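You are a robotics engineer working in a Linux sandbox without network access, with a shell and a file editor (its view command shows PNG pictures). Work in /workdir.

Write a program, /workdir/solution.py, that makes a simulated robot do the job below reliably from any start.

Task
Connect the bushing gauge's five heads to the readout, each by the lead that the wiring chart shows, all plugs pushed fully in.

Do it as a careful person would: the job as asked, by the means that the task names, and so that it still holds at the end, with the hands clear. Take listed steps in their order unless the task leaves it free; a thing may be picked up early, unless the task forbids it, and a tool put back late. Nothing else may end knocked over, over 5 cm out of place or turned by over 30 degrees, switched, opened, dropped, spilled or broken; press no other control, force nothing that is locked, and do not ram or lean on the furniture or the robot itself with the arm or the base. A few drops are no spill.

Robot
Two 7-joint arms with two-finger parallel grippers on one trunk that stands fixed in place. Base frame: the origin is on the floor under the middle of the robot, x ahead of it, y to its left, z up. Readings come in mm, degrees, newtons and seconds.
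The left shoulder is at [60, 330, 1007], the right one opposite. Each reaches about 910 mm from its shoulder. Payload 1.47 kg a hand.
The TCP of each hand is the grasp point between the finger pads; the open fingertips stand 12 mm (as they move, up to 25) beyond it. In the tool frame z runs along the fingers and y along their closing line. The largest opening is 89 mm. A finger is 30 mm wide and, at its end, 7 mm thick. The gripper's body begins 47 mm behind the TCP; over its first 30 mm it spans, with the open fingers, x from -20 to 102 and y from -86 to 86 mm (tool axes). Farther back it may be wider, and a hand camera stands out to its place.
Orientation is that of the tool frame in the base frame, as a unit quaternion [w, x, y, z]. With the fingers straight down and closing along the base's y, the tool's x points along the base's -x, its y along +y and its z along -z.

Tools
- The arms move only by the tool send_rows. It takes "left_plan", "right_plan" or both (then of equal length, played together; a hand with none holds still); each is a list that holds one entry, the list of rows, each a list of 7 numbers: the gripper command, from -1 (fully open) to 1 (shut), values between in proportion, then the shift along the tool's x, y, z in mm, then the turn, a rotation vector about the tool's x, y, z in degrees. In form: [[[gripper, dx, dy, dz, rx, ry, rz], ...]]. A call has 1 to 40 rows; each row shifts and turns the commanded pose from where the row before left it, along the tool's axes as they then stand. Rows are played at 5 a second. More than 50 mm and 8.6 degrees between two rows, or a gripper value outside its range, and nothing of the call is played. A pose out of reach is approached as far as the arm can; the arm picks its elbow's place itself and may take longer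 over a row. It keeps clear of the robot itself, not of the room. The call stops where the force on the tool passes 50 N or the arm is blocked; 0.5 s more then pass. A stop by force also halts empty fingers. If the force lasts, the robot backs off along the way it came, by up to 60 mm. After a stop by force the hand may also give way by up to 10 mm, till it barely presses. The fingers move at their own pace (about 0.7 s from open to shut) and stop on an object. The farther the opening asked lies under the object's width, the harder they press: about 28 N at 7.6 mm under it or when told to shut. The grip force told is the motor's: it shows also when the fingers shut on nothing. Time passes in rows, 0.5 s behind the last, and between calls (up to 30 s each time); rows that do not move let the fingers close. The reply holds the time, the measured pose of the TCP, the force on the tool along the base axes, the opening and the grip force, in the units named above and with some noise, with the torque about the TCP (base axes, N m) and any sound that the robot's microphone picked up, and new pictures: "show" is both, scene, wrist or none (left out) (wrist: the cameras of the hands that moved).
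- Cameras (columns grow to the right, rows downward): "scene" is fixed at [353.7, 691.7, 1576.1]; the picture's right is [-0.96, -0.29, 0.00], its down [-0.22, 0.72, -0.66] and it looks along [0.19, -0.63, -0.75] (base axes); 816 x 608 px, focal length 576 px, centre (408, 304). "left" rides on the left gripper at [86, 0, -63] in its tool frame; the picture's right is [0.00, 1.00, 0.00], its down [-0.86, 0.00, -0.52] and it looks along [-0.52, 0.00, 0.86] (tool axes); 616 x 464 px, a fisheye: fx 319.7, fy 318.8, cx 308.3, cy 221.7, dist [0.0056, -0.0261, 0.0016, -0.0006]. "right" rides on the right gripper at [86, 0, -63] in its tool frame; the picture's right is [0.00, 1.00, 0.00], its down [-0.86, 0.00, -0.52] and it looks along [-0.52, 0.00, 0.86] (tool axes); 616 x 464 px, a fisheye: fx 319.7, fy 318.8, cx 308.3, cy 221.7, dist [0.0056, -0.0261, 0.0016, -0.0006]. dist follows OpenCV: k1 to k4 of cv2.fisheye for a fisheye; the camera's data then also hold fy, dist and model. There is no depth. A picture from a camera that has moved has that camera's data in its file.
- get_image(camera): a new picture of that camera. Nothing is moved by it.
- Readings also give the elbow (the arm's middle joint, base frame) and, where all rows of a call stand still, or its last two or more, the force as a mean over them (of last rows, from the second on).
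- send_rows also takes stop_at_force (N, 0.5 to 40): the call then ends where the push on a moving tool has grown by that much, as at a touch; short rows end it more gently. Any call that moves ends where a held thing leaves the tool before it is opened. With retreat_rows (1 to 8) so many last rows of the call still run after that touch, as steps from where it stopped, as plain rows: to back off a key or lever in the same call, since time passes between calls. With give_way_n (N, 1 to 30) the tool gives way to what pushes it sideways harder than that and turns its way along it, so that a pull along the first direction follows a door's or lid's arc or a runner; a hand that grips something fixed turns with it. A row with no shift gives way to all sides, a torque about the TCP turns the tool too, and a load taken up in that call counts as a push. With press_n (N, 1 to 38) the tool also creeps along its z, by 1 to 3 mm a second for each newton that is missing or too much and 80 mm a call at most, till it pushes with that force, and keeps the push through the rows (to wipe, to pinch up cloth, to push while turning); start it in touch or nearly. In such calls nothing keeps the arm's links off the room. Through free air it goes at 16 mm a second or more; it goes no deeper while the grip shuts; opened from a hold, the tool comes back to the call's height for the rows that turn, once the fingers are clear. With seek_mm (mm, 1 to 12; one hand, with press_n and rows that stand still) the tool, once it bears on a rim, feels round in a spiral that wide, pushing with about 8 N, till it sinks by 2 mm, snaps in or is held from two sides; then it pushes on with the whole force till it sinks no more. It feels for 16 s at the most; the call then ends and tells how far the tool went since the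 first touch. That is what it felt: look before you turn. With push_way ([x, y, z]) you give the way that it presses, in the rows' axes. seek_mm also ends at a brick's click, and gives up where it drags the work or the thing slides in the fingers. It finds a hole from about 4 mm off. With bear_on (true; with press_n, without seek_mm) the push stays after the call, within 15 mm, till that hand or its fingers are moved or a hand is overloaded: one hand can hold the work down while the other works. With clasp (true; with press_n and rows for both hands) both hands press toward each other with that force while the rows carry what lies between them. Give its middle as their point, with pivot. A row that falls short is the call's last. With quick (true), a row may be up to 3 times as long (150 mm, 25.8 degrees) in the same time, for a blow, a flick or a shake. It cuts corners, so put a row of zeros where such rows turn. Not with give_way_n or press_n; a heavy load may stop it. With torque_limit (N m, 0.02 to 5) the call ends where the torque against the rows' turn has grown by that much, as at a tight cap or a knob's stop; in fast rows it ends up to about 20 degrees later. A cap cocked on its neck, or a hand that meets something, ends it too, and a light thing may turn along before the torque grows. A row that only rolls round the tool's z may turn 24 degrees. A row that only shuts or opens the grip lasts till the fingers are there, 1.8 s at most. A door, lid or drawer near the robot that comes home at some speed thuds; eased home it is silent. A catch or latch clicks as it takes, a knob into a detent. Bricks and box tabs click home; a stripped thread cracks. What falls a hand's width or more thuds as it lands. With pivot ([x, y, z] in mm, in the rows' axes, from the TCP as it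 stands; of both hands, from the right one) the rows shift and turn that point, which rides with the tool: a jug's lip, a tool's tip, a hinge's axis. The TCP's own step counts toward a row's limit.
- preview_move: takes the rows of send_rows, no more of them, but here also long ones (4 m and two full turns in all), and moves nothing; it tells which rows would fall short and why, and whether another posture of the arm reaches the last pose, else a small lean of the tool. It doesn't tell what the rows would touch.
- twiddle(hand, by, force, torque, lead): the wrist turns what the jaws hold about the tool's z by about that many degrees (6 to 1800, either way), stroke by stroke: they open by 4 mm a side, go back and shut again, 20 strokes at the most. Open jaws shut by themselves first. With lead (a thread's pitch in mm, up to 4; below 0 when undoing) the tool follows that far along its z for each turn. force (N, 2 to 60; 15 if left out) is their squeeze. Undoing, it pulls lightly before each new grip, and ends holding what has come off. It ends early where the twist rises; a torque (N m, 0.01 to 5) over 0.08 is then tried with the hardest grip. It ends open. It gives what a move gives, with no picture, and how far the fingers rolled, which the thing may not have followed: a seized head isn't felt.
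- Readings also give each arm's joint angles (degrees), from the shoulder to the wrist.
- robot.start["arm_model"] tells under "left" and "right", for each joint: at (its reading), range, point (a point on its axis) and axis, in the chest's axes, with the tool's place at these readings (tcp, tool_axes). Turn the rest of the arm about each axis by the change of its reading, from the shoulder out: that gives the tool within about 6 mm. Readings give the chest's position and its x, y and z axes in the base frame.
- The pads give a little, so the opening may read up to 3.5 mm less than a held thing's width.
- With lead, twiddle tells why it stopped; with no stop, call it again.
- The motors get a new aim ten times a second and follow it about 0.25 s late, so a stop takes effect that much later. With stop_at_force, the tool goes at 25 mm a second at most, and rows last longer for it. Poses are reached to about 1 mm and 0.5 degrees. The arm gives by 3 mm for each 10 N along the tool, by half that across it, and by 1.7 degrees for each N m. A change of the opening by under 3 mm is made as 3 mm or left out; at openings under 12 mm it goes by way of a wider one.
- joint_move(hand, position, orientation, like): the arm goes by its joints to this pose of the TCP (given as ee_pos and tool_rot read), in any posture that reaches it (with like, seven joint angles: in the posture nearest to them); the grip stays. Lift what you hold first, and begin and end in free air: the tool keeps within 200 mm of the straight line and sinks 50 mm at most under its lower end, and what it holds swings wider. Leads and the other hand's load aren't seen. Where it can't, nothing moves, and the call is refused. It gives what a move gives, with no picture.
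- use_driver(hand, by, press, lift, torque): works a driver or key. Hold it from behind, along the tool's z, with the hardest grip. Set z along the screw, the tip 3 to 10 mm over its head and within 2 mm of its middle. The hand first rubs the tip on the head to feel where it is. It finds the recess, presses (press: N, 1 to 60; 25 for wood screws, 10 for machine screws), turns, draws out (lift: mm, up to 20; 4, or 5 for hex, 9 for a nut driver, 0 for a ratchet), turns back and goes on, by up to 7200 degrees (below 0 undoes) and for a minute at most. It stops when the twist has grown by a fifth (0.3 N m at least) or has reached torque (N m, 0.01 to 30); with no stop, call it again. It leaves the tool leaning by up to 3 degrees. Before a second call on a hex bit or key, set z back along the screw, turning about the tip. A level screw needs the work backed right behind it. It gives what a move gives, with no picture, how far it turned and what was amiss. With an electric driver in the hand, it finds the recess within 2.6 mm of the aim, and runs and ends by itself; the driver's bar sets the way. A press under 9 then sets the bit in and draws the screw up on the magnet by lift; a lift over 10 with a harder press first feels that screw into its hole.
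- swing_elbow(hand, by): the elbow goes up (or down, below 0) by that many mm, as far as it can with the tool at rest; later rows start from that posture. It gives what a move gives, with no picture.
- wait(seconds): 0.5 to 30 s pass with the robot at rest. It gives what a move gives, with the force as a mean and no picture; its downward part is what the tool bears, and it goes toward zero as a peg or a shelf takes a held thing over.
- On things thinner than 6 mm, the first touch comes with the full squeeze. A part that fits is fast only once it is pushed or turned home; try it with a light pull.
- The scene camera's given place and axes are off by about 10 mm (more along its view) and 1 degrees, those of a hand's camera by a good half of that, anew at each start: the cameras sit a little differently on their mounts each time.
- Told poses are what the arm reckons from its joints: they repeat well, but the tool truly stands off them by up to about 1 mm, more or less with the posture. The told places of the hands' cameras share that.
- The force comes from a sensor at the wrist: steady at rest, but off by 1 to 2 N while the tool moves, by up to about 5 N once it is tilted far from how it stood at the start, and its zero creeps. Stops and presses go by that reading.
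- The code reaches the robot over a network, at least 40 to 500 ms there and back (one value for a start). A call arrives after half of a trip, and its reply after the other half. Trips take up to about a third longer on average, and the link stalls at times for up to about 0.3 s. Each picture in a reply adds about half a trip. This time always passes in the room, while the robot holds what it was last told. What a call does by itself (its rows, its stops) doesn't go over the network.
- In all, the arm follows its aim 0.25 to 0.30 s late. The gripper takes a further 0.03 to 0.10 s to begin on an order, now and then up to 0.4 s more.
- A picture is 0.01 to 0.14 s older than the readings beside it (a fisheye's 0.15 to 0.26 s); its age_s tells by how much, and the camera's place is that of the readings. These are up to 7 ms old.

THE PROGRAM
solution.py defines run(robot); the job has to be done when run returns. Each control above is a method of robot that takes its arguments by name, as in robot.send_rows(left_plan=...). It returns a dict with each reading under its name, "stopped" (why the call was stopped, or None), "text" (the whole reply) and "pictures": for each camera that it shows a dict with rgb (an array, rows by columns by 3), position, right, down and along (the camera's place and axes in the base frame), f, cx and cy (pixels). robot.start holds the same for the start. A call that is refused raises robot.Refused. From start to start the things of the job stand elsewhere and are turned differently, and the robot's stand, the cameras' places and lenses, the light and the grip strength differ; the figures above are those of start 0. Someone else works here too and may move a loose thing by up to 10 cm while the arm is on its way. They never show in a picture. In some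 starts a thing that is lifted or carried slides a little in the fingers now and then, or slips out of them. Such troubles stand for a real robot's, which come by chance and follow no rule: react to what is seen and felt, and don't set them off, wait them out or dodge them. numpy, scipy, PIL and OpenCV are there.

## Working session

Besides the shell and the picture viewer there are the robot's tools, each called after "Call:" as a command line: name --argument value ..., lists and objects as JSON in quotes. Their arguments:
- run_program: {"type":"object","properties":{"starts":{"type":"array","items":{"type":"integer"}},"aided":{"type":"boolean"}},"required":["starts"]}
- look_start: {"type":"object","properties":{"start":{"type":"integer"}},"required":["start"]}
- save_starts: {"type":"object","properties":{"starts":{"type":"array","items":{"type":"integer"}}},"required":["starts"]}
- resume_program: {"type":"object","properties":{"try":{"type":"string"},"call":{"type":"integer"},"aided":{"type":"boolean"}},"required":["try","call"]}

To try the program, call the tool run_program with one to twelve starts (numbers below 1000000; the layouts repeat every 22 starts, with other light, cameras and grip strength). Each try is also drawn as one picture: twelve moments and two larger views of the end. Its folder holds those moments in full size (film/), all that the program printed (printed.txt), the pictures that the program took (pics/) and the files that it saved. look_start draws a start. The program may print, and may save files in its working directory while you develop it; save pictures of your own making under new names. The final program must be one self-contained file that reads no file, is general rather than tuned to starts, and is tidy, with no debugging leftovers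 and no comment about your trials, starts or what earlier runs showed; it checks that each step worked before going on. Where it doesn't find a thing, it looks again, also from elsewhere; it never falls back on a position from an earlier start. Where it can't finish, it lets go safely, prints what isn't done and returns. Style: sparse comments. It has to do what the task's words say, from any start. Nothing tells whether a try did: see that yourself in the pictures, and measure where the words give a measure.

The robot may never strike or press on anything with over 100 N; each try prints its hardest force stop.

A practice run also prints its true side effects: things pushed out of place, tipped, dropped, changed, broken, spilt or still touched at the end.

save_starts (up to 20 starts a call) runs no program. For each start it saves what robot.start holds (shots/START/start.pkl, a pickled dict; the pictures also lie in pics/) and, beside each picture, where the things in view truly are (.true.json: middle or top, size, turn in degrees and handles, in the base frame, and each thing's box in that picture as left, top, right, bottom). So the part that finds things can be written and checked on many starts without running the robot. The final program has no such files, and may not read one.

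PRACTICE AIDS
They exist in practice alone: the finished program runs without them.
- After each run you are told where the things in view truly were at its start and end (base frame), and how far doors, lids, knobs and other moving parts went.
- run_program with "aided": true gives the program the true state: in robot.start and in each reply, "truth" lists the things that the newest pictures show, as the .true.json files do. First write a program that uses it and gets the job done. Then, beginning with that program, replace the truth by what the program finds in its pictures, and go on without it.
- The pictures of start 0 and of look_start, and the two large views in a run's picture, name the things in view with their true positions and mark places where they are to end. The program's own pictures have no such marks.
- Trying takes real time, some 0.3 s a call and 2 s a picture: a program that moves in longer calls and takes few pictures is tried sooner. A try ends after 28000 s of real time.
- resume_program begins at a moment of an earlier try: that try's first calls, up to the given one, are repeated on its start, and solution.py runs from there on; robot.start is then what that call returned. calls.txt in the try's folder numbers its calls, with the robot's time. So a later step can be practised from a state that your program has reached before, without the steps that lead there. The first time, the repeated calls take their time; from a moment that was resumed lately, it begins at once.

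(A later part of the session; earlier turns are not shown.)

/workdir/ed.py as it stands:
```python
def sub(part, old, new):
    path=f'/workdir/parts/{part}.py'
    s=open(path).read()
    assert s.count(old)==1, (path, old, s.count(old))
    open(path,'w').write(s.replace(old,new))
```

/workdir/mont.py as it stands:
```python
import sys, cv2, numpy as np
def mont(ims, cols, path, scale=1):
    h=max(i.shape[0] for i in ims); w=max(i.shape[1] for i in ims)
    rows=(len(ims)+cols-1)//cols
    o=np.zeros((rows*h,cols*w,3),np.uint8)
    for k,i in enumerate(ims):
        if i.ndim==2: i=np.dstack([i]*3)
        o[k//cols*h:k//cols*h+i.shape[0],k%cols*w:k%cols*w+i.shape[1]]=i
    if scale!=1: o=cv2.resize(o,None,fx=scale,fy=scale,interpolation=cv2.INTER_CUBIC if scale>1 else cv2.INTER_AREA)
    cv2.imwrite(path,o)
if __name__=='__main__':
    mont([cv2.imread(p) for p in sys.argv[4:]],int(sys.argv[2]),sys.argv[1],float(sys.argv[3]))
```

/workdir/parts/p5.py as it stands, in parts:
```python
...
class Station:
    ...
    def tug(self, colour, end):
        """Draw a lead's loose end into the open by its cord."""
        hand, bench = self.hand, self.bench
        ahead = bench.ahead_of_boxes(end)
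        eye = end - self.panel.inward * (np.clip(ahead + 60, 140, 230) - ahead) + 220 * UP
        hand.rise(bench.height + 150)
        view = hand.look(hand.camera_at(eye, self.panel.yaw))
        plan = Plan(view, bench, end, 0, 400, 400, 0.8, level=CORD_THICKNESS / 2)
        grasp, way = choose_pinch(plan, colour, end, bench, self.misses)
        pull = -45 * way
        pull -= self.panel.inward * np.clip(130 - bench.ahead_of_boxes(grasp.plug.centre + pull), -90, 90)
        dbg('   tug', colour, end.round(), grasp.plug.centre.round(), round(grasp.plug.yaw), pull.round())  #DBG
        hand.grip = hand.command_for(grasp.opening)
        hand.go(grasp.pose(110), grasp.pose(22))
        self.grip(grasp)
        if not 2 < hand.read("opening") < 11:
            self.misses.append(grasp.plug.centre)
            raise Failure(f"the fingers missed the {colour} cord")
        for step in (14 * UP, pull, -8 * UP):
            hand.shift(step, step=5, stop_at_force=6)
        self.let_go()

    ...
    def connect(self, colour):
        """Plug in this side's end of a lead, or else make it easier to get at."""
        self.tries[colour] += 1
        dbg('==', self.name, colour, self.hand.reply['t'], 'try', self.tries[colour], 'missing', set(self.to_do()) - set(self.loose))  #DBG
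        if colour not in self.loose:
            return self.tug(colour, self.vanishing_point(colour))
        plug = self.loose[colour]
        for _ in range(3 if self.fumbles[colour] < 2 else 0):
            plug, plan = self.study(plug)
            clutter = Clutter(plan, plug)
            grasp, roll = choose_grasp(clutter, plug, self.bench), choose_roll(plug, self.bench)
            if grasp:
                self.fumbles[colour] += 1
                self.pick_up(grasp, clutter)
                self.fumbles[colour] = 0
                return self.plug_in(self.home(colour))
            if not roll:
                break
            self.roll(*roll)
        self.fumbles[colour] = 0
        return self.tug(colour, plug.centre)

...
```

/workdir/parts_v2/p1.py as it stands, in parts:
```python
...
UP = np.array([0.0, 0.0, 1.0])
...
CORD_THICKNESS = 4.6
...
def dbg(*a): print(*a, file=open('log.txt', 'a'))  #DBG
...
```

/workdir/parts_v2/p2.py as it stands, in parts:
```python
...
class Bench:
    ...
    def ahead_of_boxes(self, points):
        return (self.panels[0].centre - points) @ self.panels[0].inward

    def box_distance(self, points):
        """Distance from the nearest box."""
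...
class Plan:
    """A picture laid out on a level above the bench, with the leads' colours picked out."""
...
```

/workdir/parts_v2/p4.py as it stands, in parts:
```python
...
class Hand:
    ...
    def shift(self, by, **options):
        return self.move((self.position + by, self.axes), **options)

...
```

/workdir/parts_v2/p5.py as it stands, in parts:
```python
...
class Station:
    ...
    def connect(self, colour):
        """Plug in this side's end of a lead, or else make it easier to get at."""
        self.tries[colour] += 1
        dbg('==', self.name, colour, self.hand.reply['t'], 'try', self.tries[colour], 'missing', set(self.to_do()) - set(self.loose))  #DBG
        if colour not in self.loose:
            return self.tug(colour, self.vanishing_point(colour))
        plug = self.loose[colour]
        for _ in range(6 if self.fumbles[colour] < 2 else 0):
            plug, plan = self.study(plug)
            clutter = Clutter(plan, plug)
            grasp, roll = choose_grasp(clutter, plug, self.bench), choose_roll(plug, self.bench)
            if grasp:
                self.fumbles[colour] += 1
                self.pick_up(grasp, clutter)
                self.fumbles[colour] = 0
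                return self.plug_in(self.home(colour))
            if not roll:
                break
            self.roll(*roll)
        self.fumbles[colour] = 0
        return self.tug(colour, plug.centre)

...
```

```bash
cd /workdir && grep -v '\[\]' runs/022_start39/log.txt | cut -c1-200 | head -70; ls runs/022_start39/pics/*.png; python mont.py v/a.png 3 1 $(ls runs/022_start39/pics/*right.png | sed -n 2,10p)
```

```text
      mv r 198.7 [ 553.7 -195.8  977.8] [0. 0. 0.] [-0.3  0.1  0.1] 21.5 -135.9  
      blue [([678.2, -165.9], np.float64(101.3), 0.14, 0.0), ([678.2, -166.2], np.float64(-83.7), 0.08, 1.59)]
   order harm 0.0 [('r', 'blue', [678.0, -166.0], 276)]
== readout blue 198.7 try 1 missing set()
      mv r 203.1 [ 648.7 -216.9  888.8] [-0.1  0.2 -0.2] [-0.3 -0.3 -0.2] 21.5 -68.1  
      blue [([679.6, -167.1], np.float64(99.3), 0.13, 0.13), ([679.4, -166.6], np.float64(-82.9), 0.03, 1.54)]
      green [([524.5, -188.7], np.float64(92.7), 0.38, 0.1), ([524.4, -194.8], np.float64(-94.3), 0.34, 0.33)]
      blue [([679.6, -167.1], np.float64(99.3), 0.13, 0.13), ([679.4, -166.6], np.float64(-82.9), 0.03, 1.54)]
      white [([579.6, -210.7], np.float64(107.7), 0.13, 0.0), ([579.4, -210.0], np.float64(-72.0), 0.03, 1.42)]
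   roll [ 671. -167.  778.] [-24. -60.   0.]
      mv r 207.9 [ 670.9 -166.6  850.3] [ 0.4 -1.  -0.5] [-0.3 -0.1  0. ] 0.0 -141.1  
      mv r 211.7 [ 670.9 -166.6  784.3] [0.5 1.4 0.9] [-0.6  0.   0.1] 0.0 -139.8  
      mv r 215.4 [ 671.4 -165.2  774.2] [0.6 0.1 2.9] [-0.4 -0.1  0.2] 0.0 -139.7 stopped in row 14 (right hand): the force on the tool changed by as much as was asked; the 
      mv r 216.6 [ 672.  -165.1  775.6] [0.1 0.1 1.5] [-0.7 -0.3  2. ] 0.0 -139.7  
      mv r 219.4 [ 664.1 -185.   777.1] [-0.8  1.6 -0.1] [-0.4  1.3  3.6] 0.0 -140.2  
      mv r 221.0 [ 663.3 -183.4  777. ] [0.1 0.  0. ] [-0.6  1.3  4. ] 0.0 -140.2  
      mv r 224.0 [ 655.4 -203.4  777. ] [-0.1 -1.9 -1.2] [ 0.2 -0.4 -0.2] 0.0 -141.0  
      mv r 225.6 [ 655.3 -205.3  775.8] [ 0.   0.1 -0.2] [ 0.  -0.5 -0.2] 0.0 -141.0  
      mv r 228.6 [ 647.3 -225.2  775.6] [-0.4  0.7 -0.1] [-0.2  0.1 -0.3] 0.0 -141.9  
      mv r 230.3 [ 646.9 -224.5  775.5] [ 0.1  0.  -0.1] [ 0.   0.  -0.1] 0.0 -141.9  
      mv r 232.9 [ 647.  -224.5  875.4] [ 0.3 -0.3  0.1] [-0.2 -0.5 -0.6] 0.0 -146.0  
      mv r 236.5 [ 649.4 -217.2  888.8] [-0.3 -0.2 -0.1] [-0.3 -0.2 -0.3] 0.0 -69.1  
      blue [([680.0, -184.8], np.float64(101.6), 0.11, 0.21), ([679.5, -184.1], np.float64(-83.0), 0.03, 1.61)]
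      blue [([680.0, -184.8], np.float64(101.6), 0.11, 0.21), ([679.5, -184.1], np.float64(-83.0), 0.03, 1.61)]
      white [([579.8, -210.7], np.float64(107.8), 0.14, 0.0), ([579.6, -210.0], np.float64(-71.8), 0.03, 1.4)]
   roll [ 671. -184.  778.] [-24. -60.   0.]
      mv r 241.1 [ 671.  -184.1  850.3] [-0.2  0.2  0.2] [-0.5 -0.5 -0.1] 0.0 -143.1  
      mv r 244.9 [ 671.  -184.1  784.3] [-0.3 -0.3  0.1] [-0.6  0.   0. ] 0.0 -141.4  
      mv r 248.3 [ 670.7 -184.4  773.4] [0.5 0.3 3.8] [-0.4 -0.1  0.2] 0.0 -141.2 stopped in row 13 (right hand): the force on the tool changed by as much as was asked; the 
      mv r 249.5 [ 671.2 -184.1  775.7] [0.  0.  1.4] [-0.4 -0.2  2.2] 0.0 -141.2  
      mv r 252.3 [ 663.2 -204.1  777.1] [-1.   1.2  0. ] [-0.5  1.6  2.5] 0.0 -141.9  
      mv r 254.0 [ 662.2 -202.9  777.1] [ 0.  -0.1  0. ] [-0.4  1.8  2.4] 0.0 -141.9  
      mv r 256.9 [ 654.2 -223.   777.1] [ 0.5 -0.9 -1.5] [-0.4 -0.2 -0.6] 0.0 -142.8  
      mv r 258.6 [ 654.7 -223.9  775.6] [0.  0.1 0. ] [-0.4 -0.1 -0.4] 0.0 -142.8  
      mv r 261.6 [ 646.7 -243.8  775.6] [-0.3  0.3  0.2] [-0.6  0.  -0.5] 0.0 -143.9  
      mv r 263.2 [ 646.4 -243.5  775.8] [0.1 0.1 0.1] [-0.5 -0.3 -0.6] 0.0 -143.9  
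      mv r 265.7 [ 646.5 -243.4  875.9] [-0.2 -0.1  0. ] [-0.8  0.2 -0.7] 0.0 -148.0  
      mv r 269.4 [ 649.2 -234.7  888.8] [0.2 0.6 0.2] [-0.4  0.1 -0.3] 0.0 -71.4  
      blue [([676.5, -200.5], np.float64(95.7), 0.14, 0.02), ([676.4, -199.9], np.float64(-84.0), 0.03, 1.47)]
      red [([552.5, -325.4], np.float64(90.9), 0.16, 0.0), ([552.4, -322.7], np.float64(-89.6), 0.12, 1.47)]
      blue [([676.5, -200.5], np.float64(95.7), 0.14, 0.02), ([676.4, -199.9], np.float64(-84.0), 0.03, 1.47)]
      white [([579.8, -210.2], np.float64(107.8), 0.14, 0.0), ([579.6, -209.7], np.float64(-71.9), 0.03, 1.4)]
   roll [ 669. -200.  778.] [-28. -60.   0.]
      mv r 273.8 [ 669.4 -199.9  850.3] [-0.4 -1.4 -0.4] [-0.3 -0.1 -0.1] 0.0 -144.1  
      mv r 277.7 [ 669.4 -199.9  784.3] [0.3 0.9 0.1] [-0.6 -0.1 -0.5] 0.0 -142.6  
      mv r 281.2 [ 669.7 -199.   773.4] [ 0.3 -0.1  3.6] [-0.7  0.   0.2] 0.0 -142.5 stopped in row 14 (right hand): the force on the tool changed by as much as was asked; the 
      mv r 282.4 [ 670.  -199.1  775.5] [0.1 0.  1.5] [-0.7 -0.2  1.9] 0.0 -142.4  
      mv r 285.2 [ 660.7 -219.1  777. ] [0.1 1.3 0. ] [0.  1.7 3.5] 0.0 -143.2  
      mv r 286.8 [ 660.8 -217.8  777. ] [0. 0. 0.] [0.2 1.6 3.4] 0.0 -143.2  
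      mv r 289.8 [ 651.4 -237.8  777. ] [-1.1 -0.8 -1.5] [-0.6 -0.4 -0.3] 0.0 -144.0  
      mv r 291.5 [ 650.3 -238.6  775.5] [ 0.  -0.1 -0.1] [-0.6 -0.2 -0.6] 0.0 -144.0  
      mv r 294.6 [ 640.9 -258.7  775.4] [ 0.5 -0.   0. ] [-0.6  0.4 -0.3] 0.0 -145.1  
      mv r 296.1 [ 641.4 -258.7  775.4] [0.1 0.1 0. ] [-0.6  0.5 -0.1] 0.0 -145.1  
      mv r 298.8 [ 641.5 -258.6  875.4] [-0.4  0.5  0. ] [-0.6  0.2 -0.5] 0.0 -149.4  
      mv r 300.5 [ 580.  -258.1  890.3] [0.3 0.1 0.5] [-0.4 -0.2 -0.6] 0.0 -148.3  
      mv r 302.6 [ 634.  -199.9  903.8] [ 0.  -0.6 -0.4] [-0.6  0.   0.1] 0.0 -144.4  
   FAILED the blue cord cannot be pinched
      grip 304.7 18.0 18.1 0.0 [-0.6 -0.2 -0.1]
      mv r 306.5 [ 634.1 -200.6  953.5] [ 0.2 -0.1 -0.1] [-0.8  0.2 -0.2] 18.1 -146.4  
      mv r 308.1 [ 580.  -200.7  960. ] [0.  0.4 0.1] [-0.4 -0.2 -0.2] 18.1 -145.5  
      jm 309.4 [ 553.8 -195.7  977.6] None [ -52.    25.2   78.3  105.1  -26.2   71.1 -136.1] [ 182.8 -404.3 1267.8]
      jm 311.4 [703.6 225.2 942.7] None [ -15.9   46.3   44.2   64.4  -30.7   80.2 -146.4] [ 298.9  360.  1181.9]
      mv l 313.1 [703.6 225.2 942.7] [ 0.   0.1 -0.1] [ 0.2 -0.1  0.3] 22.6 -146.3  
    inspect white (array([0.2, 0.2]), 0.03)
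    inspect green (array([-0.2,  0.3]), 0.06)
      mv l 315.4 [580.  225.3 960. ] [-0.2 -0.2  0.5] [ 0.4 -0.6 -0.1] 22.6 -146.9  
      jm 317.2 [553.7 295.1 977.7] None [ -70.    24.8   84.8  108.7  -26.3   70.9 -146.7] [ 153.1  431.9 1271.2]
      mv l 319.1 [ 553.7  295.1 1027.7] [ 0.2  0.2 -0.1] [0.2 0.  0.3] 22.6 -148.4  
      jm 320.7 [500.2 379.6 980.2] None [ -87.8   57.1  108.6  116.4  -52.5   89.6 -116. ] [ 118.9  565.1 1179.9]
      mv r 322.6 [ 553.6 -195.8 1027.6] [ 0.  -0.  -0.2] [-0.8  0.3 -0.4] 18.1 -138.1  
runs/022_start39/pics/102_right.png
runs/022_start39/pics/103_right.png
runs/022_start39/pics/104_right.png
runs/022_start39/pics/112_right.png
runs/022_start39/pics/114_right.png
runs/022_start39/pics/116_right.png
runs/022_start39/pics/119_right.png
runs/022_start39/pics/126_right.png
runs/022_start39/pics/128_right.png
runs/022_start39/pics/131_right.png
runs/022_start39/pics/133_right.png
runs/022_start39/pics/140_right.png
runs/022_start39/pics/142_right.png
runs/022_start39/pics/145_right.png
runs/022_start39/pics/148_right.png
runs/022_start39/pics/155_left.png
```

View /workdir/v/a.png

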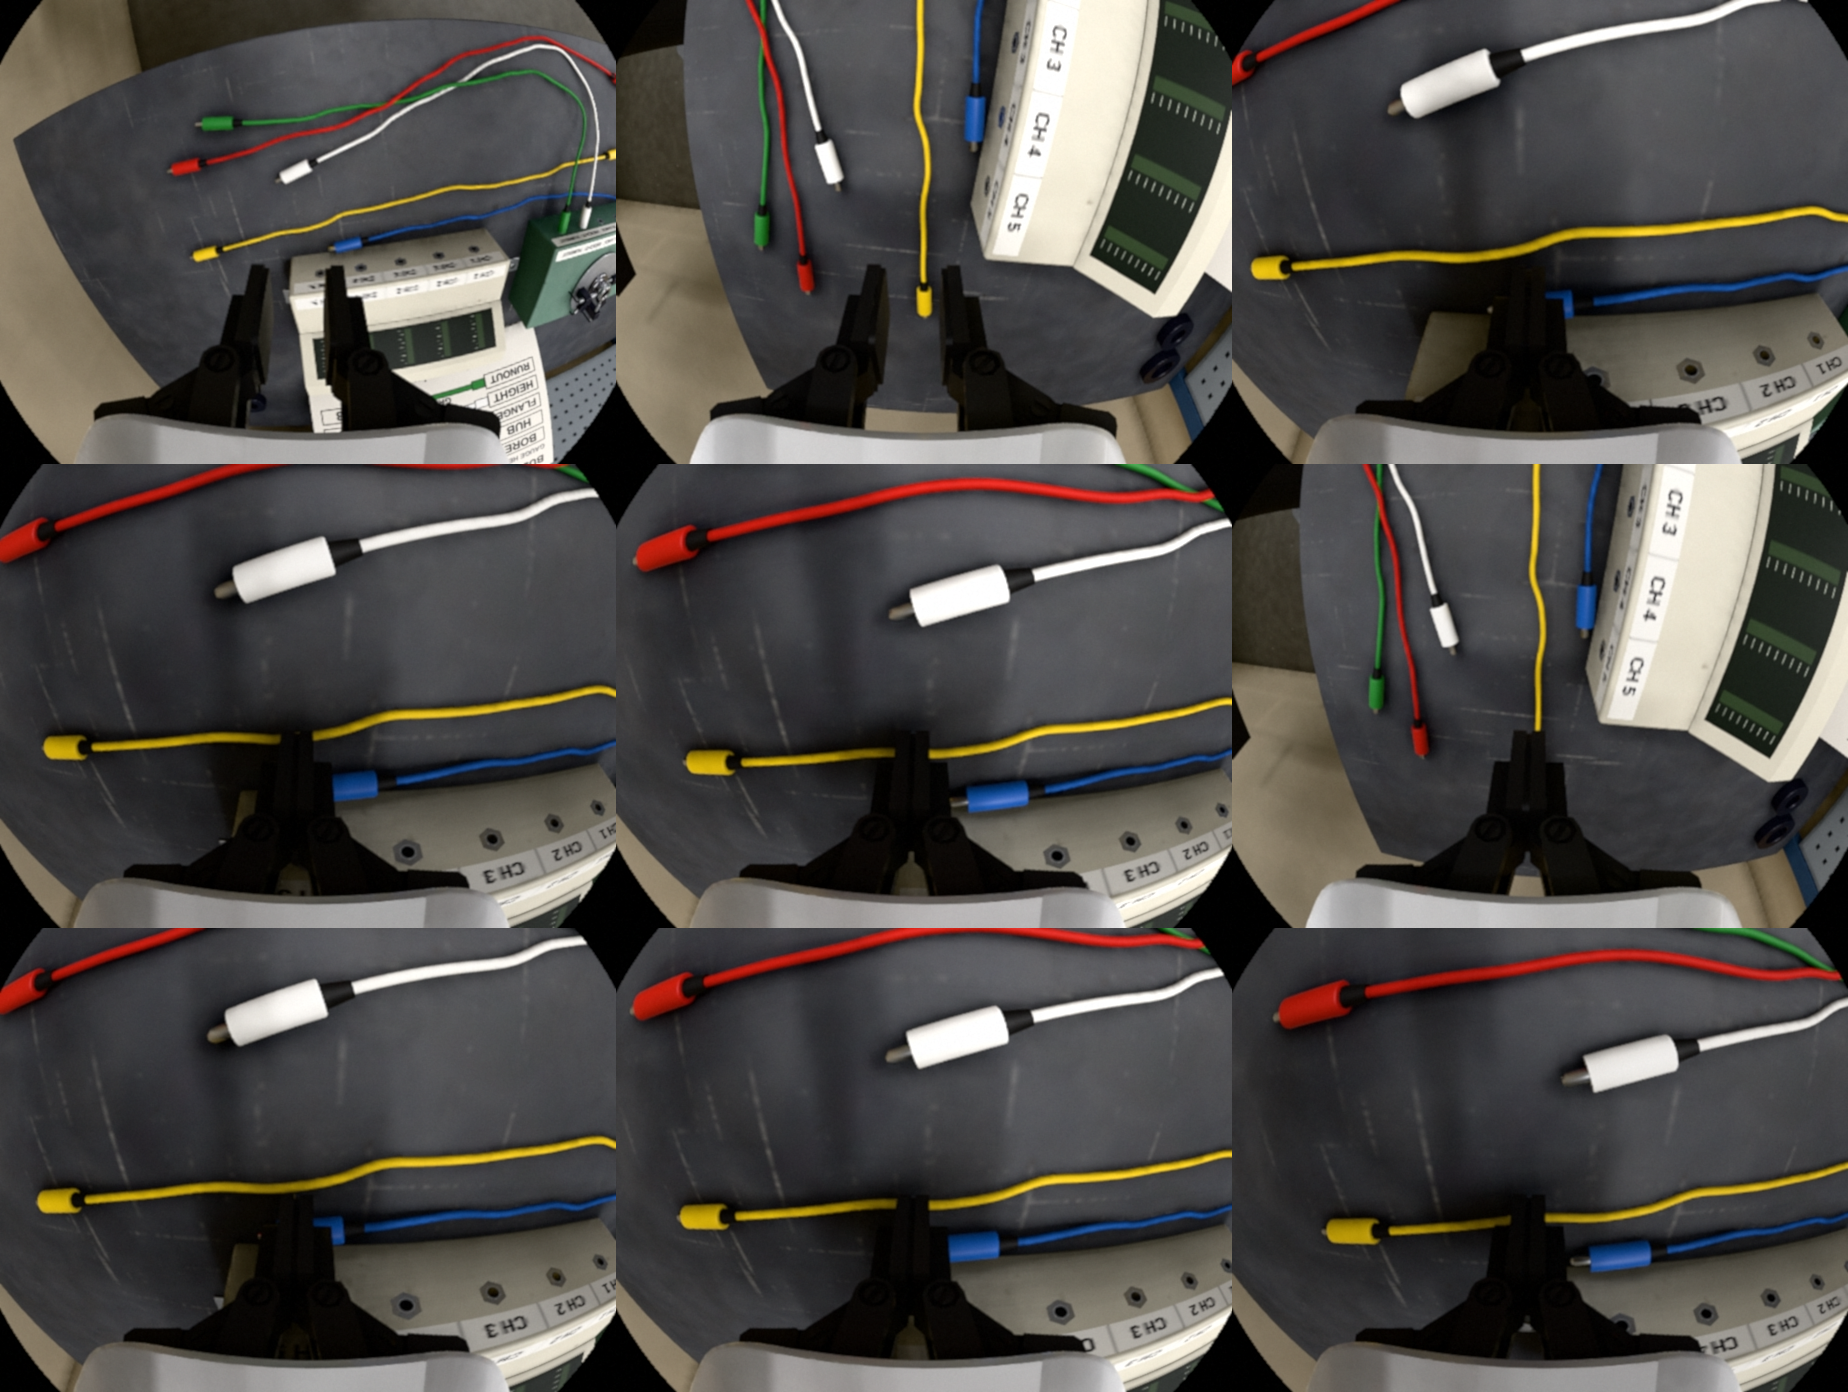

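```bash
cd /workdir && cp parts_v2/p2b.py parts_v2/p5.py parts/ && python - <<'E'
from ed import sub
sub('p2b', '''    if distance > 65 or abs(way @ plug.axis) > 0.75:''','''    if not 14 < distance < 65 or abs(way @ plug.axis) > 0.75:''')
sub('p2b', 'end, axis=2) < 190)','end, axis=2) < 300)')
sub('p5','''plan = Plan(view, bench, end, 0, 400, 400, 0.8, level=CORD_THICKNESS / 2)''','''plan = Plan(view, bench, end, 0, 600, 400, 0.8, level=CORD_THICKNESS / 2)''')
sub('p5','''        pull = -45 * way
''','''        pull = -max(45, 0.3 * np.linalg.norm(grasp.plug.centre - end)) * way
''')
sub('p5','TRIES = 9','TRIES = 3')
E
python build.py p1 p2 p2b p3 p4 p5 p6 x2
```

```text
(no output)
```

Call:
resume_program --try "020_start39" --call 75

```text
start 39: the program ran to its end; ended at 322 s after 55 calls; force stops 0; side effects: none; picture: runs/023_start39/film.png
truly, at the start (base frame, mm): yellow lead middle [633.0, -43.0, 743.0]; yellow plug middle [602.0, 250.0, 746.0], turned -176.0 degrees; yellow plug middle [666.0, -337.0, 746.0], turned 12.0 degrees; red lead middle [506.0, -34.0, 744.0]; red plug middle [492.0, 247.0, 746.0], turned -7.0 degrees; red plug middle [551.0, -316.0, 746.0], turned 177.0 degrees; blue lead middle [671.0, 129.0, 743.0]; blue plug middle [685.0, 423.0, 746.0], turned -1.0 degrees; blue plug middle [680.0, -165.0, 746.0], turned -173.0 degrees; white lead middle [563.0, 98.0, 744.0]; white plug middle [495.0, 369.0, 746.0], turned -155.0 degrees; white plug middle [567.0, -188.0, 746.0], turned 7.0 degrees; green lead middle [541.0, 24.0, 743.0]; green plug middle [557.0, 315.0, 746.0], turned 171.0 degrees; green plug middle [516.0, -267.0, 746.0], turned 0.0 degrees
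truly, at the end (base frame, mm): yellow lead middle [634.0, -43.0, 743.0]; yellow plug middle [601.0, 250.0, 747.0], turned 11.0 degrees; yellow plug middle [666.0, -336.0, 747.0], turned 170.0 degrees; red lead middle [500.0, -36.0, 744.0]; red plug middle [490.0, 249.0, 747.0], turned -16.0 degrees; red plug middle [553.0, -322.0, 747.0], turned 179.0 degrees; blue lead middle [617.0, 184.0, 750.0]; blue plug middle [689.0, 454.0, 747.0], turned 1.0 degrees; blue plug middle [675.0, -20.0, 780.0], turned 86.0 degrees; white lead middle [527.0, 44.0, 749.0]; white plug middle [675.0, 165.0, 780.0], turned -100.0 degrees; white plug middle [580.0, -208.0, 747.0], turned -163.0 degrees; green lead middle [533.0, -4.0, 750.0]; green plug middle [675.0, 120.0, 780.0], turned 88.0 degrees; green plug middle [515.0, -274.0, 747.0], turned 169.0 degrees; master bushing middle [778.0, 210.0, 831.0], turned -90.0 degrees
Not plugged in: the yellow lead at the gauge, the red lead at the gauge, the blue lead at the gauge, the yellow lead at the readout, the red lead at the readout, the white lead at the readout, the green lead at the readout.
```

```bash
cd /workdir && grep -v '\[\]' runs/023_start39/log.txt | cut -c1-200 | head -60; ls runs/023_start39/pics/*.png; python mont.py v/a.png 3 1 $(ls runs/023_start39/pics/*right.png | sed -n 3,8p)
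```

```text
      mv r 198.7 [ 553.7 -195.8  977.8] [0. 0. 0.] [-0.3  0.1  0.1] 21.5 -135.9  
      blue [([678.2, -165.9], np.float64(101.3), 0.14, 0.0), ([678.2, -166.2], np.float64(-83.7), 0.08, 1.59)]
   order harm 0.0 [('r', 'blue', [678.0, -166.0], 276)]
== readout blue 198.7 try 1 missing set()
      mv r 203.0 [ 648.7 -216.9  888.8] [ 0.1 -0.2 -0.3] [-0.3  0.  -0.4] 21.5 -68.0  
      blue [([680.0, -167.1], np.float64(102.8), 0.13, 0.31), ([679.3, -166.6], np.float64(-82.9), 0.03, 1.51)]
      green [([524.5, -187.9], np.float64(93.4), 0.37, 0.11), ([524.4, -194.7], np.float64(-94.3), 0.35, 0.33)]
      blue [([680.0, -167.1], np.float64(102.8), 0.13, 0.31), ([679.3, -166.6], np.float64(-82.9), 0.03, 1.51)]
      white [([579.7, -210.7], np.float64(108.1), 0.14, 0.0), ([579.5, -209.9], np.float64(-71.7), 0.03, 1.39)]
      mv r 205.4 [ 580.  -217.1  890.3] [-0.4  0.2  0.6] [-0.4 -0.1 -0.2] 21.5 -67.4  
      mv r 209.1 [ 634.1 -166.6  903.8] [-0.1 -0.4 -0.3] [-0.2  0.3 -0.3] 21.5 -140.2  
   tug blue [ 679. -167.  747.] [665.  52. 747.] -84 [-97.  65.   0.]
      mv r 213.7 [663.2  51.6 788. ] [-0.3  0.6 -0.3] [-0.2  0.  -0.1] 17.8 -50.1  
      mv r 215.6 [663.9  51.7 772. ] [0.1 0.3 1. ] [-0.3 -0.6  0.3] 17.8 -50.2  
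      mv r 218.9 [664.3  51.7 762. ] [0.3 0.2 4.1] [-0.1 -0.2  0.9] 17.8 -50.8 stopped in row 13 (right hand): the force on the tool changed by as much as was asked; the 
      mv r 220.0 [664.6  51.9 766.6] [ 0.1  0.  -0.5] [0.  0.2 0.4] 17.8 -50.7  
      grip 221.5 0 3.7 27.8 [-0.1 -0.3  0.1]
    grip short 0.1 3.7 [-0.1 -0.3  0.1]
      mv r 223.1 [663.8  52.  779.7] [ 0.  -0.1  0.4] [-0.2 -0.2 -0.4] 3.3 -50.8  
      mv r 229.0 [566.9 117.2 780.1] [ 1.  -1.  -0.5] [-0.5 -0.4 -0.6] 3.3 -37.2  
      mv r 230.4 [567.9 116.2 771.6] [-0.2 -0.2 -0.5] [-0.6  0.  -0.6] 3.3 -37.0  
      grip 231.8 18.0 18.1 0.1 [-0.6 -0.2 -0.2]
      mv r 233.7 [565.9 115.7 821.4] [ 0.4 -0.3  0.4] [ 0.   0.2 -0.3] 18.1 -38.1  
      mv r 235.5 [566.3 115.4 960. ] [-0.7 -1.   0.2] [-0.4  0.1 -0.4] 18.1 -42.4  
      jm 238.3 [ 553.3 -195.5  977.6] None [ -51.9   26.2   78.8  104.7  -27.1   72.  -135.3] [ 186.2 -407.  1264.9]
      mv r 239.9 [ 553.3 -195.5  977.6] [ 0.2  0.2 -0.1] [-0.4 -0.4 -0.3] 18.1 -135.2  
      blue [([649.2, -85.7], np.float64(126.0), 0.24, 0.0), ([649.0, -85.4], np.float64(-55.6), 0.12, 1.39)]
   order harm 0.0 [('r', 'blue', [649.0, -85.0], 304)]
== readout blue 239.9 try 2 missing set()
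      mv r 243.3 [ 660.7 -133.3  888.8] [0.4 0.1 0.7] [-0.4 -0.1 -0.1] 18.1 -74.1  
      blue [([649.6, -86.3], np.float64(125.3), 0.15, 0.0), ([649.4, -86.1], np.float64(-55.0), 0.05, 1.52)]
      blue [([649.6, -86.3], np.float64(125.3), 0.15, 0.0), ([649.4, -86.1], np.float64(-55.0), 0.05, 1.52)]
      white [([579.8, -210.9], np.float64(108.0), 0.09, 0.0), ([579.6, -210.0], np.float64(-72.0), 0.04, 1.61)]
   grasp [649.4 -86.1 746.8] 305 cost 3.9 off -20 lean 10.0 22.0 4.6
      mv r 246.5 [629.  -76.  808.9] [-0.4 -0.3 -0.5] [-0.5 -0.3 -0.1] 21.8 -75.9  
    close (array([-0.6, -0.1]), np.float64(0.1), 0.06)
      mv r 248.0 [631.3 -74.  791.2] [-0.   0.4  0.3] [ 0.  -0.1 -0.6] 21.8 -76.2  
      mv r 249.8 [633.6 -72.4 775.4] [-0.3 -0.2 -0.1] [-0.6  0.  -0.1] 21.8 -74.2  
      mv r 253.1 [634.4 -71.8 769.5] [-0.2 -0.3  1.8] [-0.8 -0.4  0.7] 21.8 -74.3 stopped in row 9 (right hand): the force on the tool changed by as much as was asked; the  
      mv r 254.1 [634.1 -72.1 771.8] [ 0.1  0.  -0.4] [-0.7 -0.2  0.2] 21.8 -74.3  
      grip 255.5 0 11.8 27.9 [-0.6 -0.2 -0.2]
    grip short 1.8 11.8 [-0.6 -0.2 -0.2]
   regrip at [595.2 -87.2 746.8] 305
      mv r 258.6 [583.8 -71.  779.8] [ 0.5  0.9 -0.3] [-0.2 -0.3 -0.3] 11.8 -74.4  
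      mv r 262.3 [584.3 -70.1 765.5] [-0.3 -0.9  6.2] [-0.2  0.   0.4] 11.8 -74.1 stopped in row 14 (right hand): the force on the tool changed by as much as was asked; the 
      mv r 263.3 [584.  -71.  772.3] [ 0.   0.  -0.6] [-0.4 -0.2  0.2] 11.8 -74.1  
      grip 264.7 22.0 21.8 0.0 [-0.4 -0.3 -0.4]
      mv r 266.3 [584.3 -71.  772.8] [0. 0. 0.] [-0.4  0.  -0.1] 21.8 -74.1  
    close (array([-0.1, -1.4]), np.float64(-0.9), 0.03)
      mv r 268.2 [590.5 -80.6 771.3] [ 0.1  0.2 -0.8] [-0.5  0.4  0. ] 21.8 -75.2  
      mv r 270.8 [590.5 -80.6 761.3] [-0.3  0.4  3.9] [-0.3 -0.2  0.5] 21.8 -75.1 stopped in row 9 (right hand): the force on the tool changed by as much as was asked; the  
      mv r 271.8 [590.2 -80.2 765.7] [ 0.   0.1 -0.5] [-0.6 -0.4  0. ] 21.8 -75.0  
      grip 273.3 0 12.9 27.8 [ 0.1 -0.2  0.3]
    grip short -0.1 12.9 [ 0.1 -0.2  0.3]
      mv r 276.9 [642.  -20.8 811.4] [ 0.5 -0.4 -1.1] [-0.4 -0.3 -0.6] 12.9 -130.5  
      mv r 278.6 [649.  -20.8 799.4] [0.  0.1 0.9] [-0.2  0.  -0.6] 12.9 -131.5  
      mv r 280.2 [649.  -20.7 800.3] [0.  0.  0.1] [-0.5  0.1 -0.4] 12.9 -131.5  
    standoff [-8.5 -0.  18.6]
      mv r 284.0 [669.5 -20.8 799.4] [-11.5  -0.2   0.3] [-1.3 -0.7  0.1] 12.9 -132.9 stopped in row 14 (right hand): the force on the tool changed by as much as was asked; the 
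    first touch 7.6 [-0.2  0.3]
runs/023_start39/pics/102_right.png
runs/023_start39/pics/103_right.png
runs/023_start39/pics/104_right.png
runs/023_start39/pics/107_right.png
runs/023_start39/pics/122_right.png
runs/023_start39/pics/123_right.png
runs/023_start39/pics/125_right.png
runs/023_start39/pics/136_right.png
runs/023_start39/pics/144_right.png
runs/023_start39/pics/154_left.png
runs/023_start39/pics/159_right.png
```

View /workdir/v/a.png

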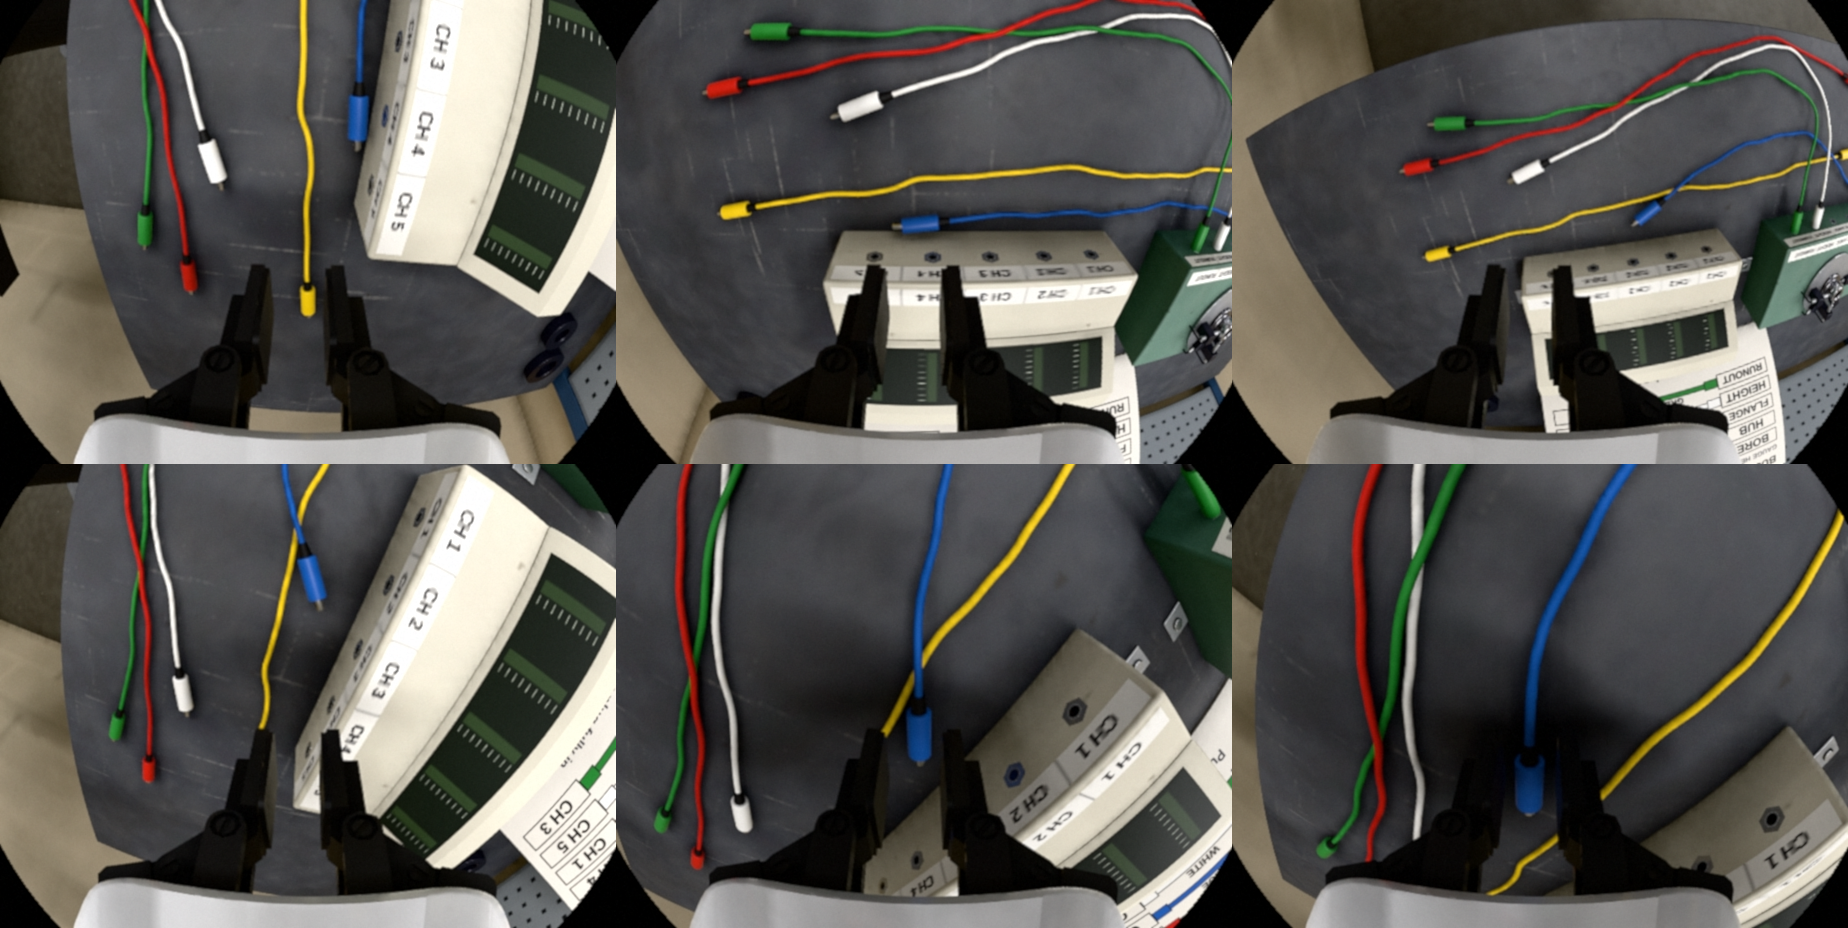

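```bash
cd /workdir && cp parts_v2/p2b.py parts_v2/p5.py parts/ && python - <<'E'
from ed import sub
sub('p2b', 'end, axis=2) < 190)','end, axis=2) < 300)')
sub('p5','''plan = Plan(view, bench, end, 0, 400, 400, 0.8, level=CORD_THICKNESS / 2)''','''plan = Plan(view, bench, end, self.panel.yaw, 600, 400, 0.8, level=CORD_THICKNESS / 2)''')
sub('p5','''        pull = -45 * way
        pull -= self.panel.inward * np.clip(130 - bench.ahead_of_boxes(grasp.plug.centre + pull), -90, 90)
        dbg('   tug', colour, end.round(), grasp.plug.centre.round(), round(grasp.plug.yaw), pull.round())  #DBG
''','''        along = -max(45, 0.3 * np.linalg.norm(grasp.plug.centre - end)) * way
        out = -self.panel.inward * np.clip(130 - bench.ahead_of_boxes(grasp.plug.centre + along), -90, 90)
        dbg('   tug', colour, end.round(), grasp.plug.centre.round(), round(grasp.plug.yaw), out.round(), along.round())  #DBG
''')
sub('p5','''        for step in (14 * UP, pull, -8 * UP):
            hand.shift(step, step=5, stop_at_force=6)
''','''        for leg in (14 * UP, out, along, -8 * UP):
            hand.shift(leg, step=3, stop_at_force=5)
''')
sub('p5','for _ in range(6 if','for _ in range(4 if')
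sub('p5','''            if not roll:
                break
''','''            wedged = self.bench.box_distance(plug.centre) < 14  # so short a roll is apt to spring back
            if not roll or wedged and self.tries[colour] % 2:
                break
''')
E
./mk
```

```text
(no output)
```

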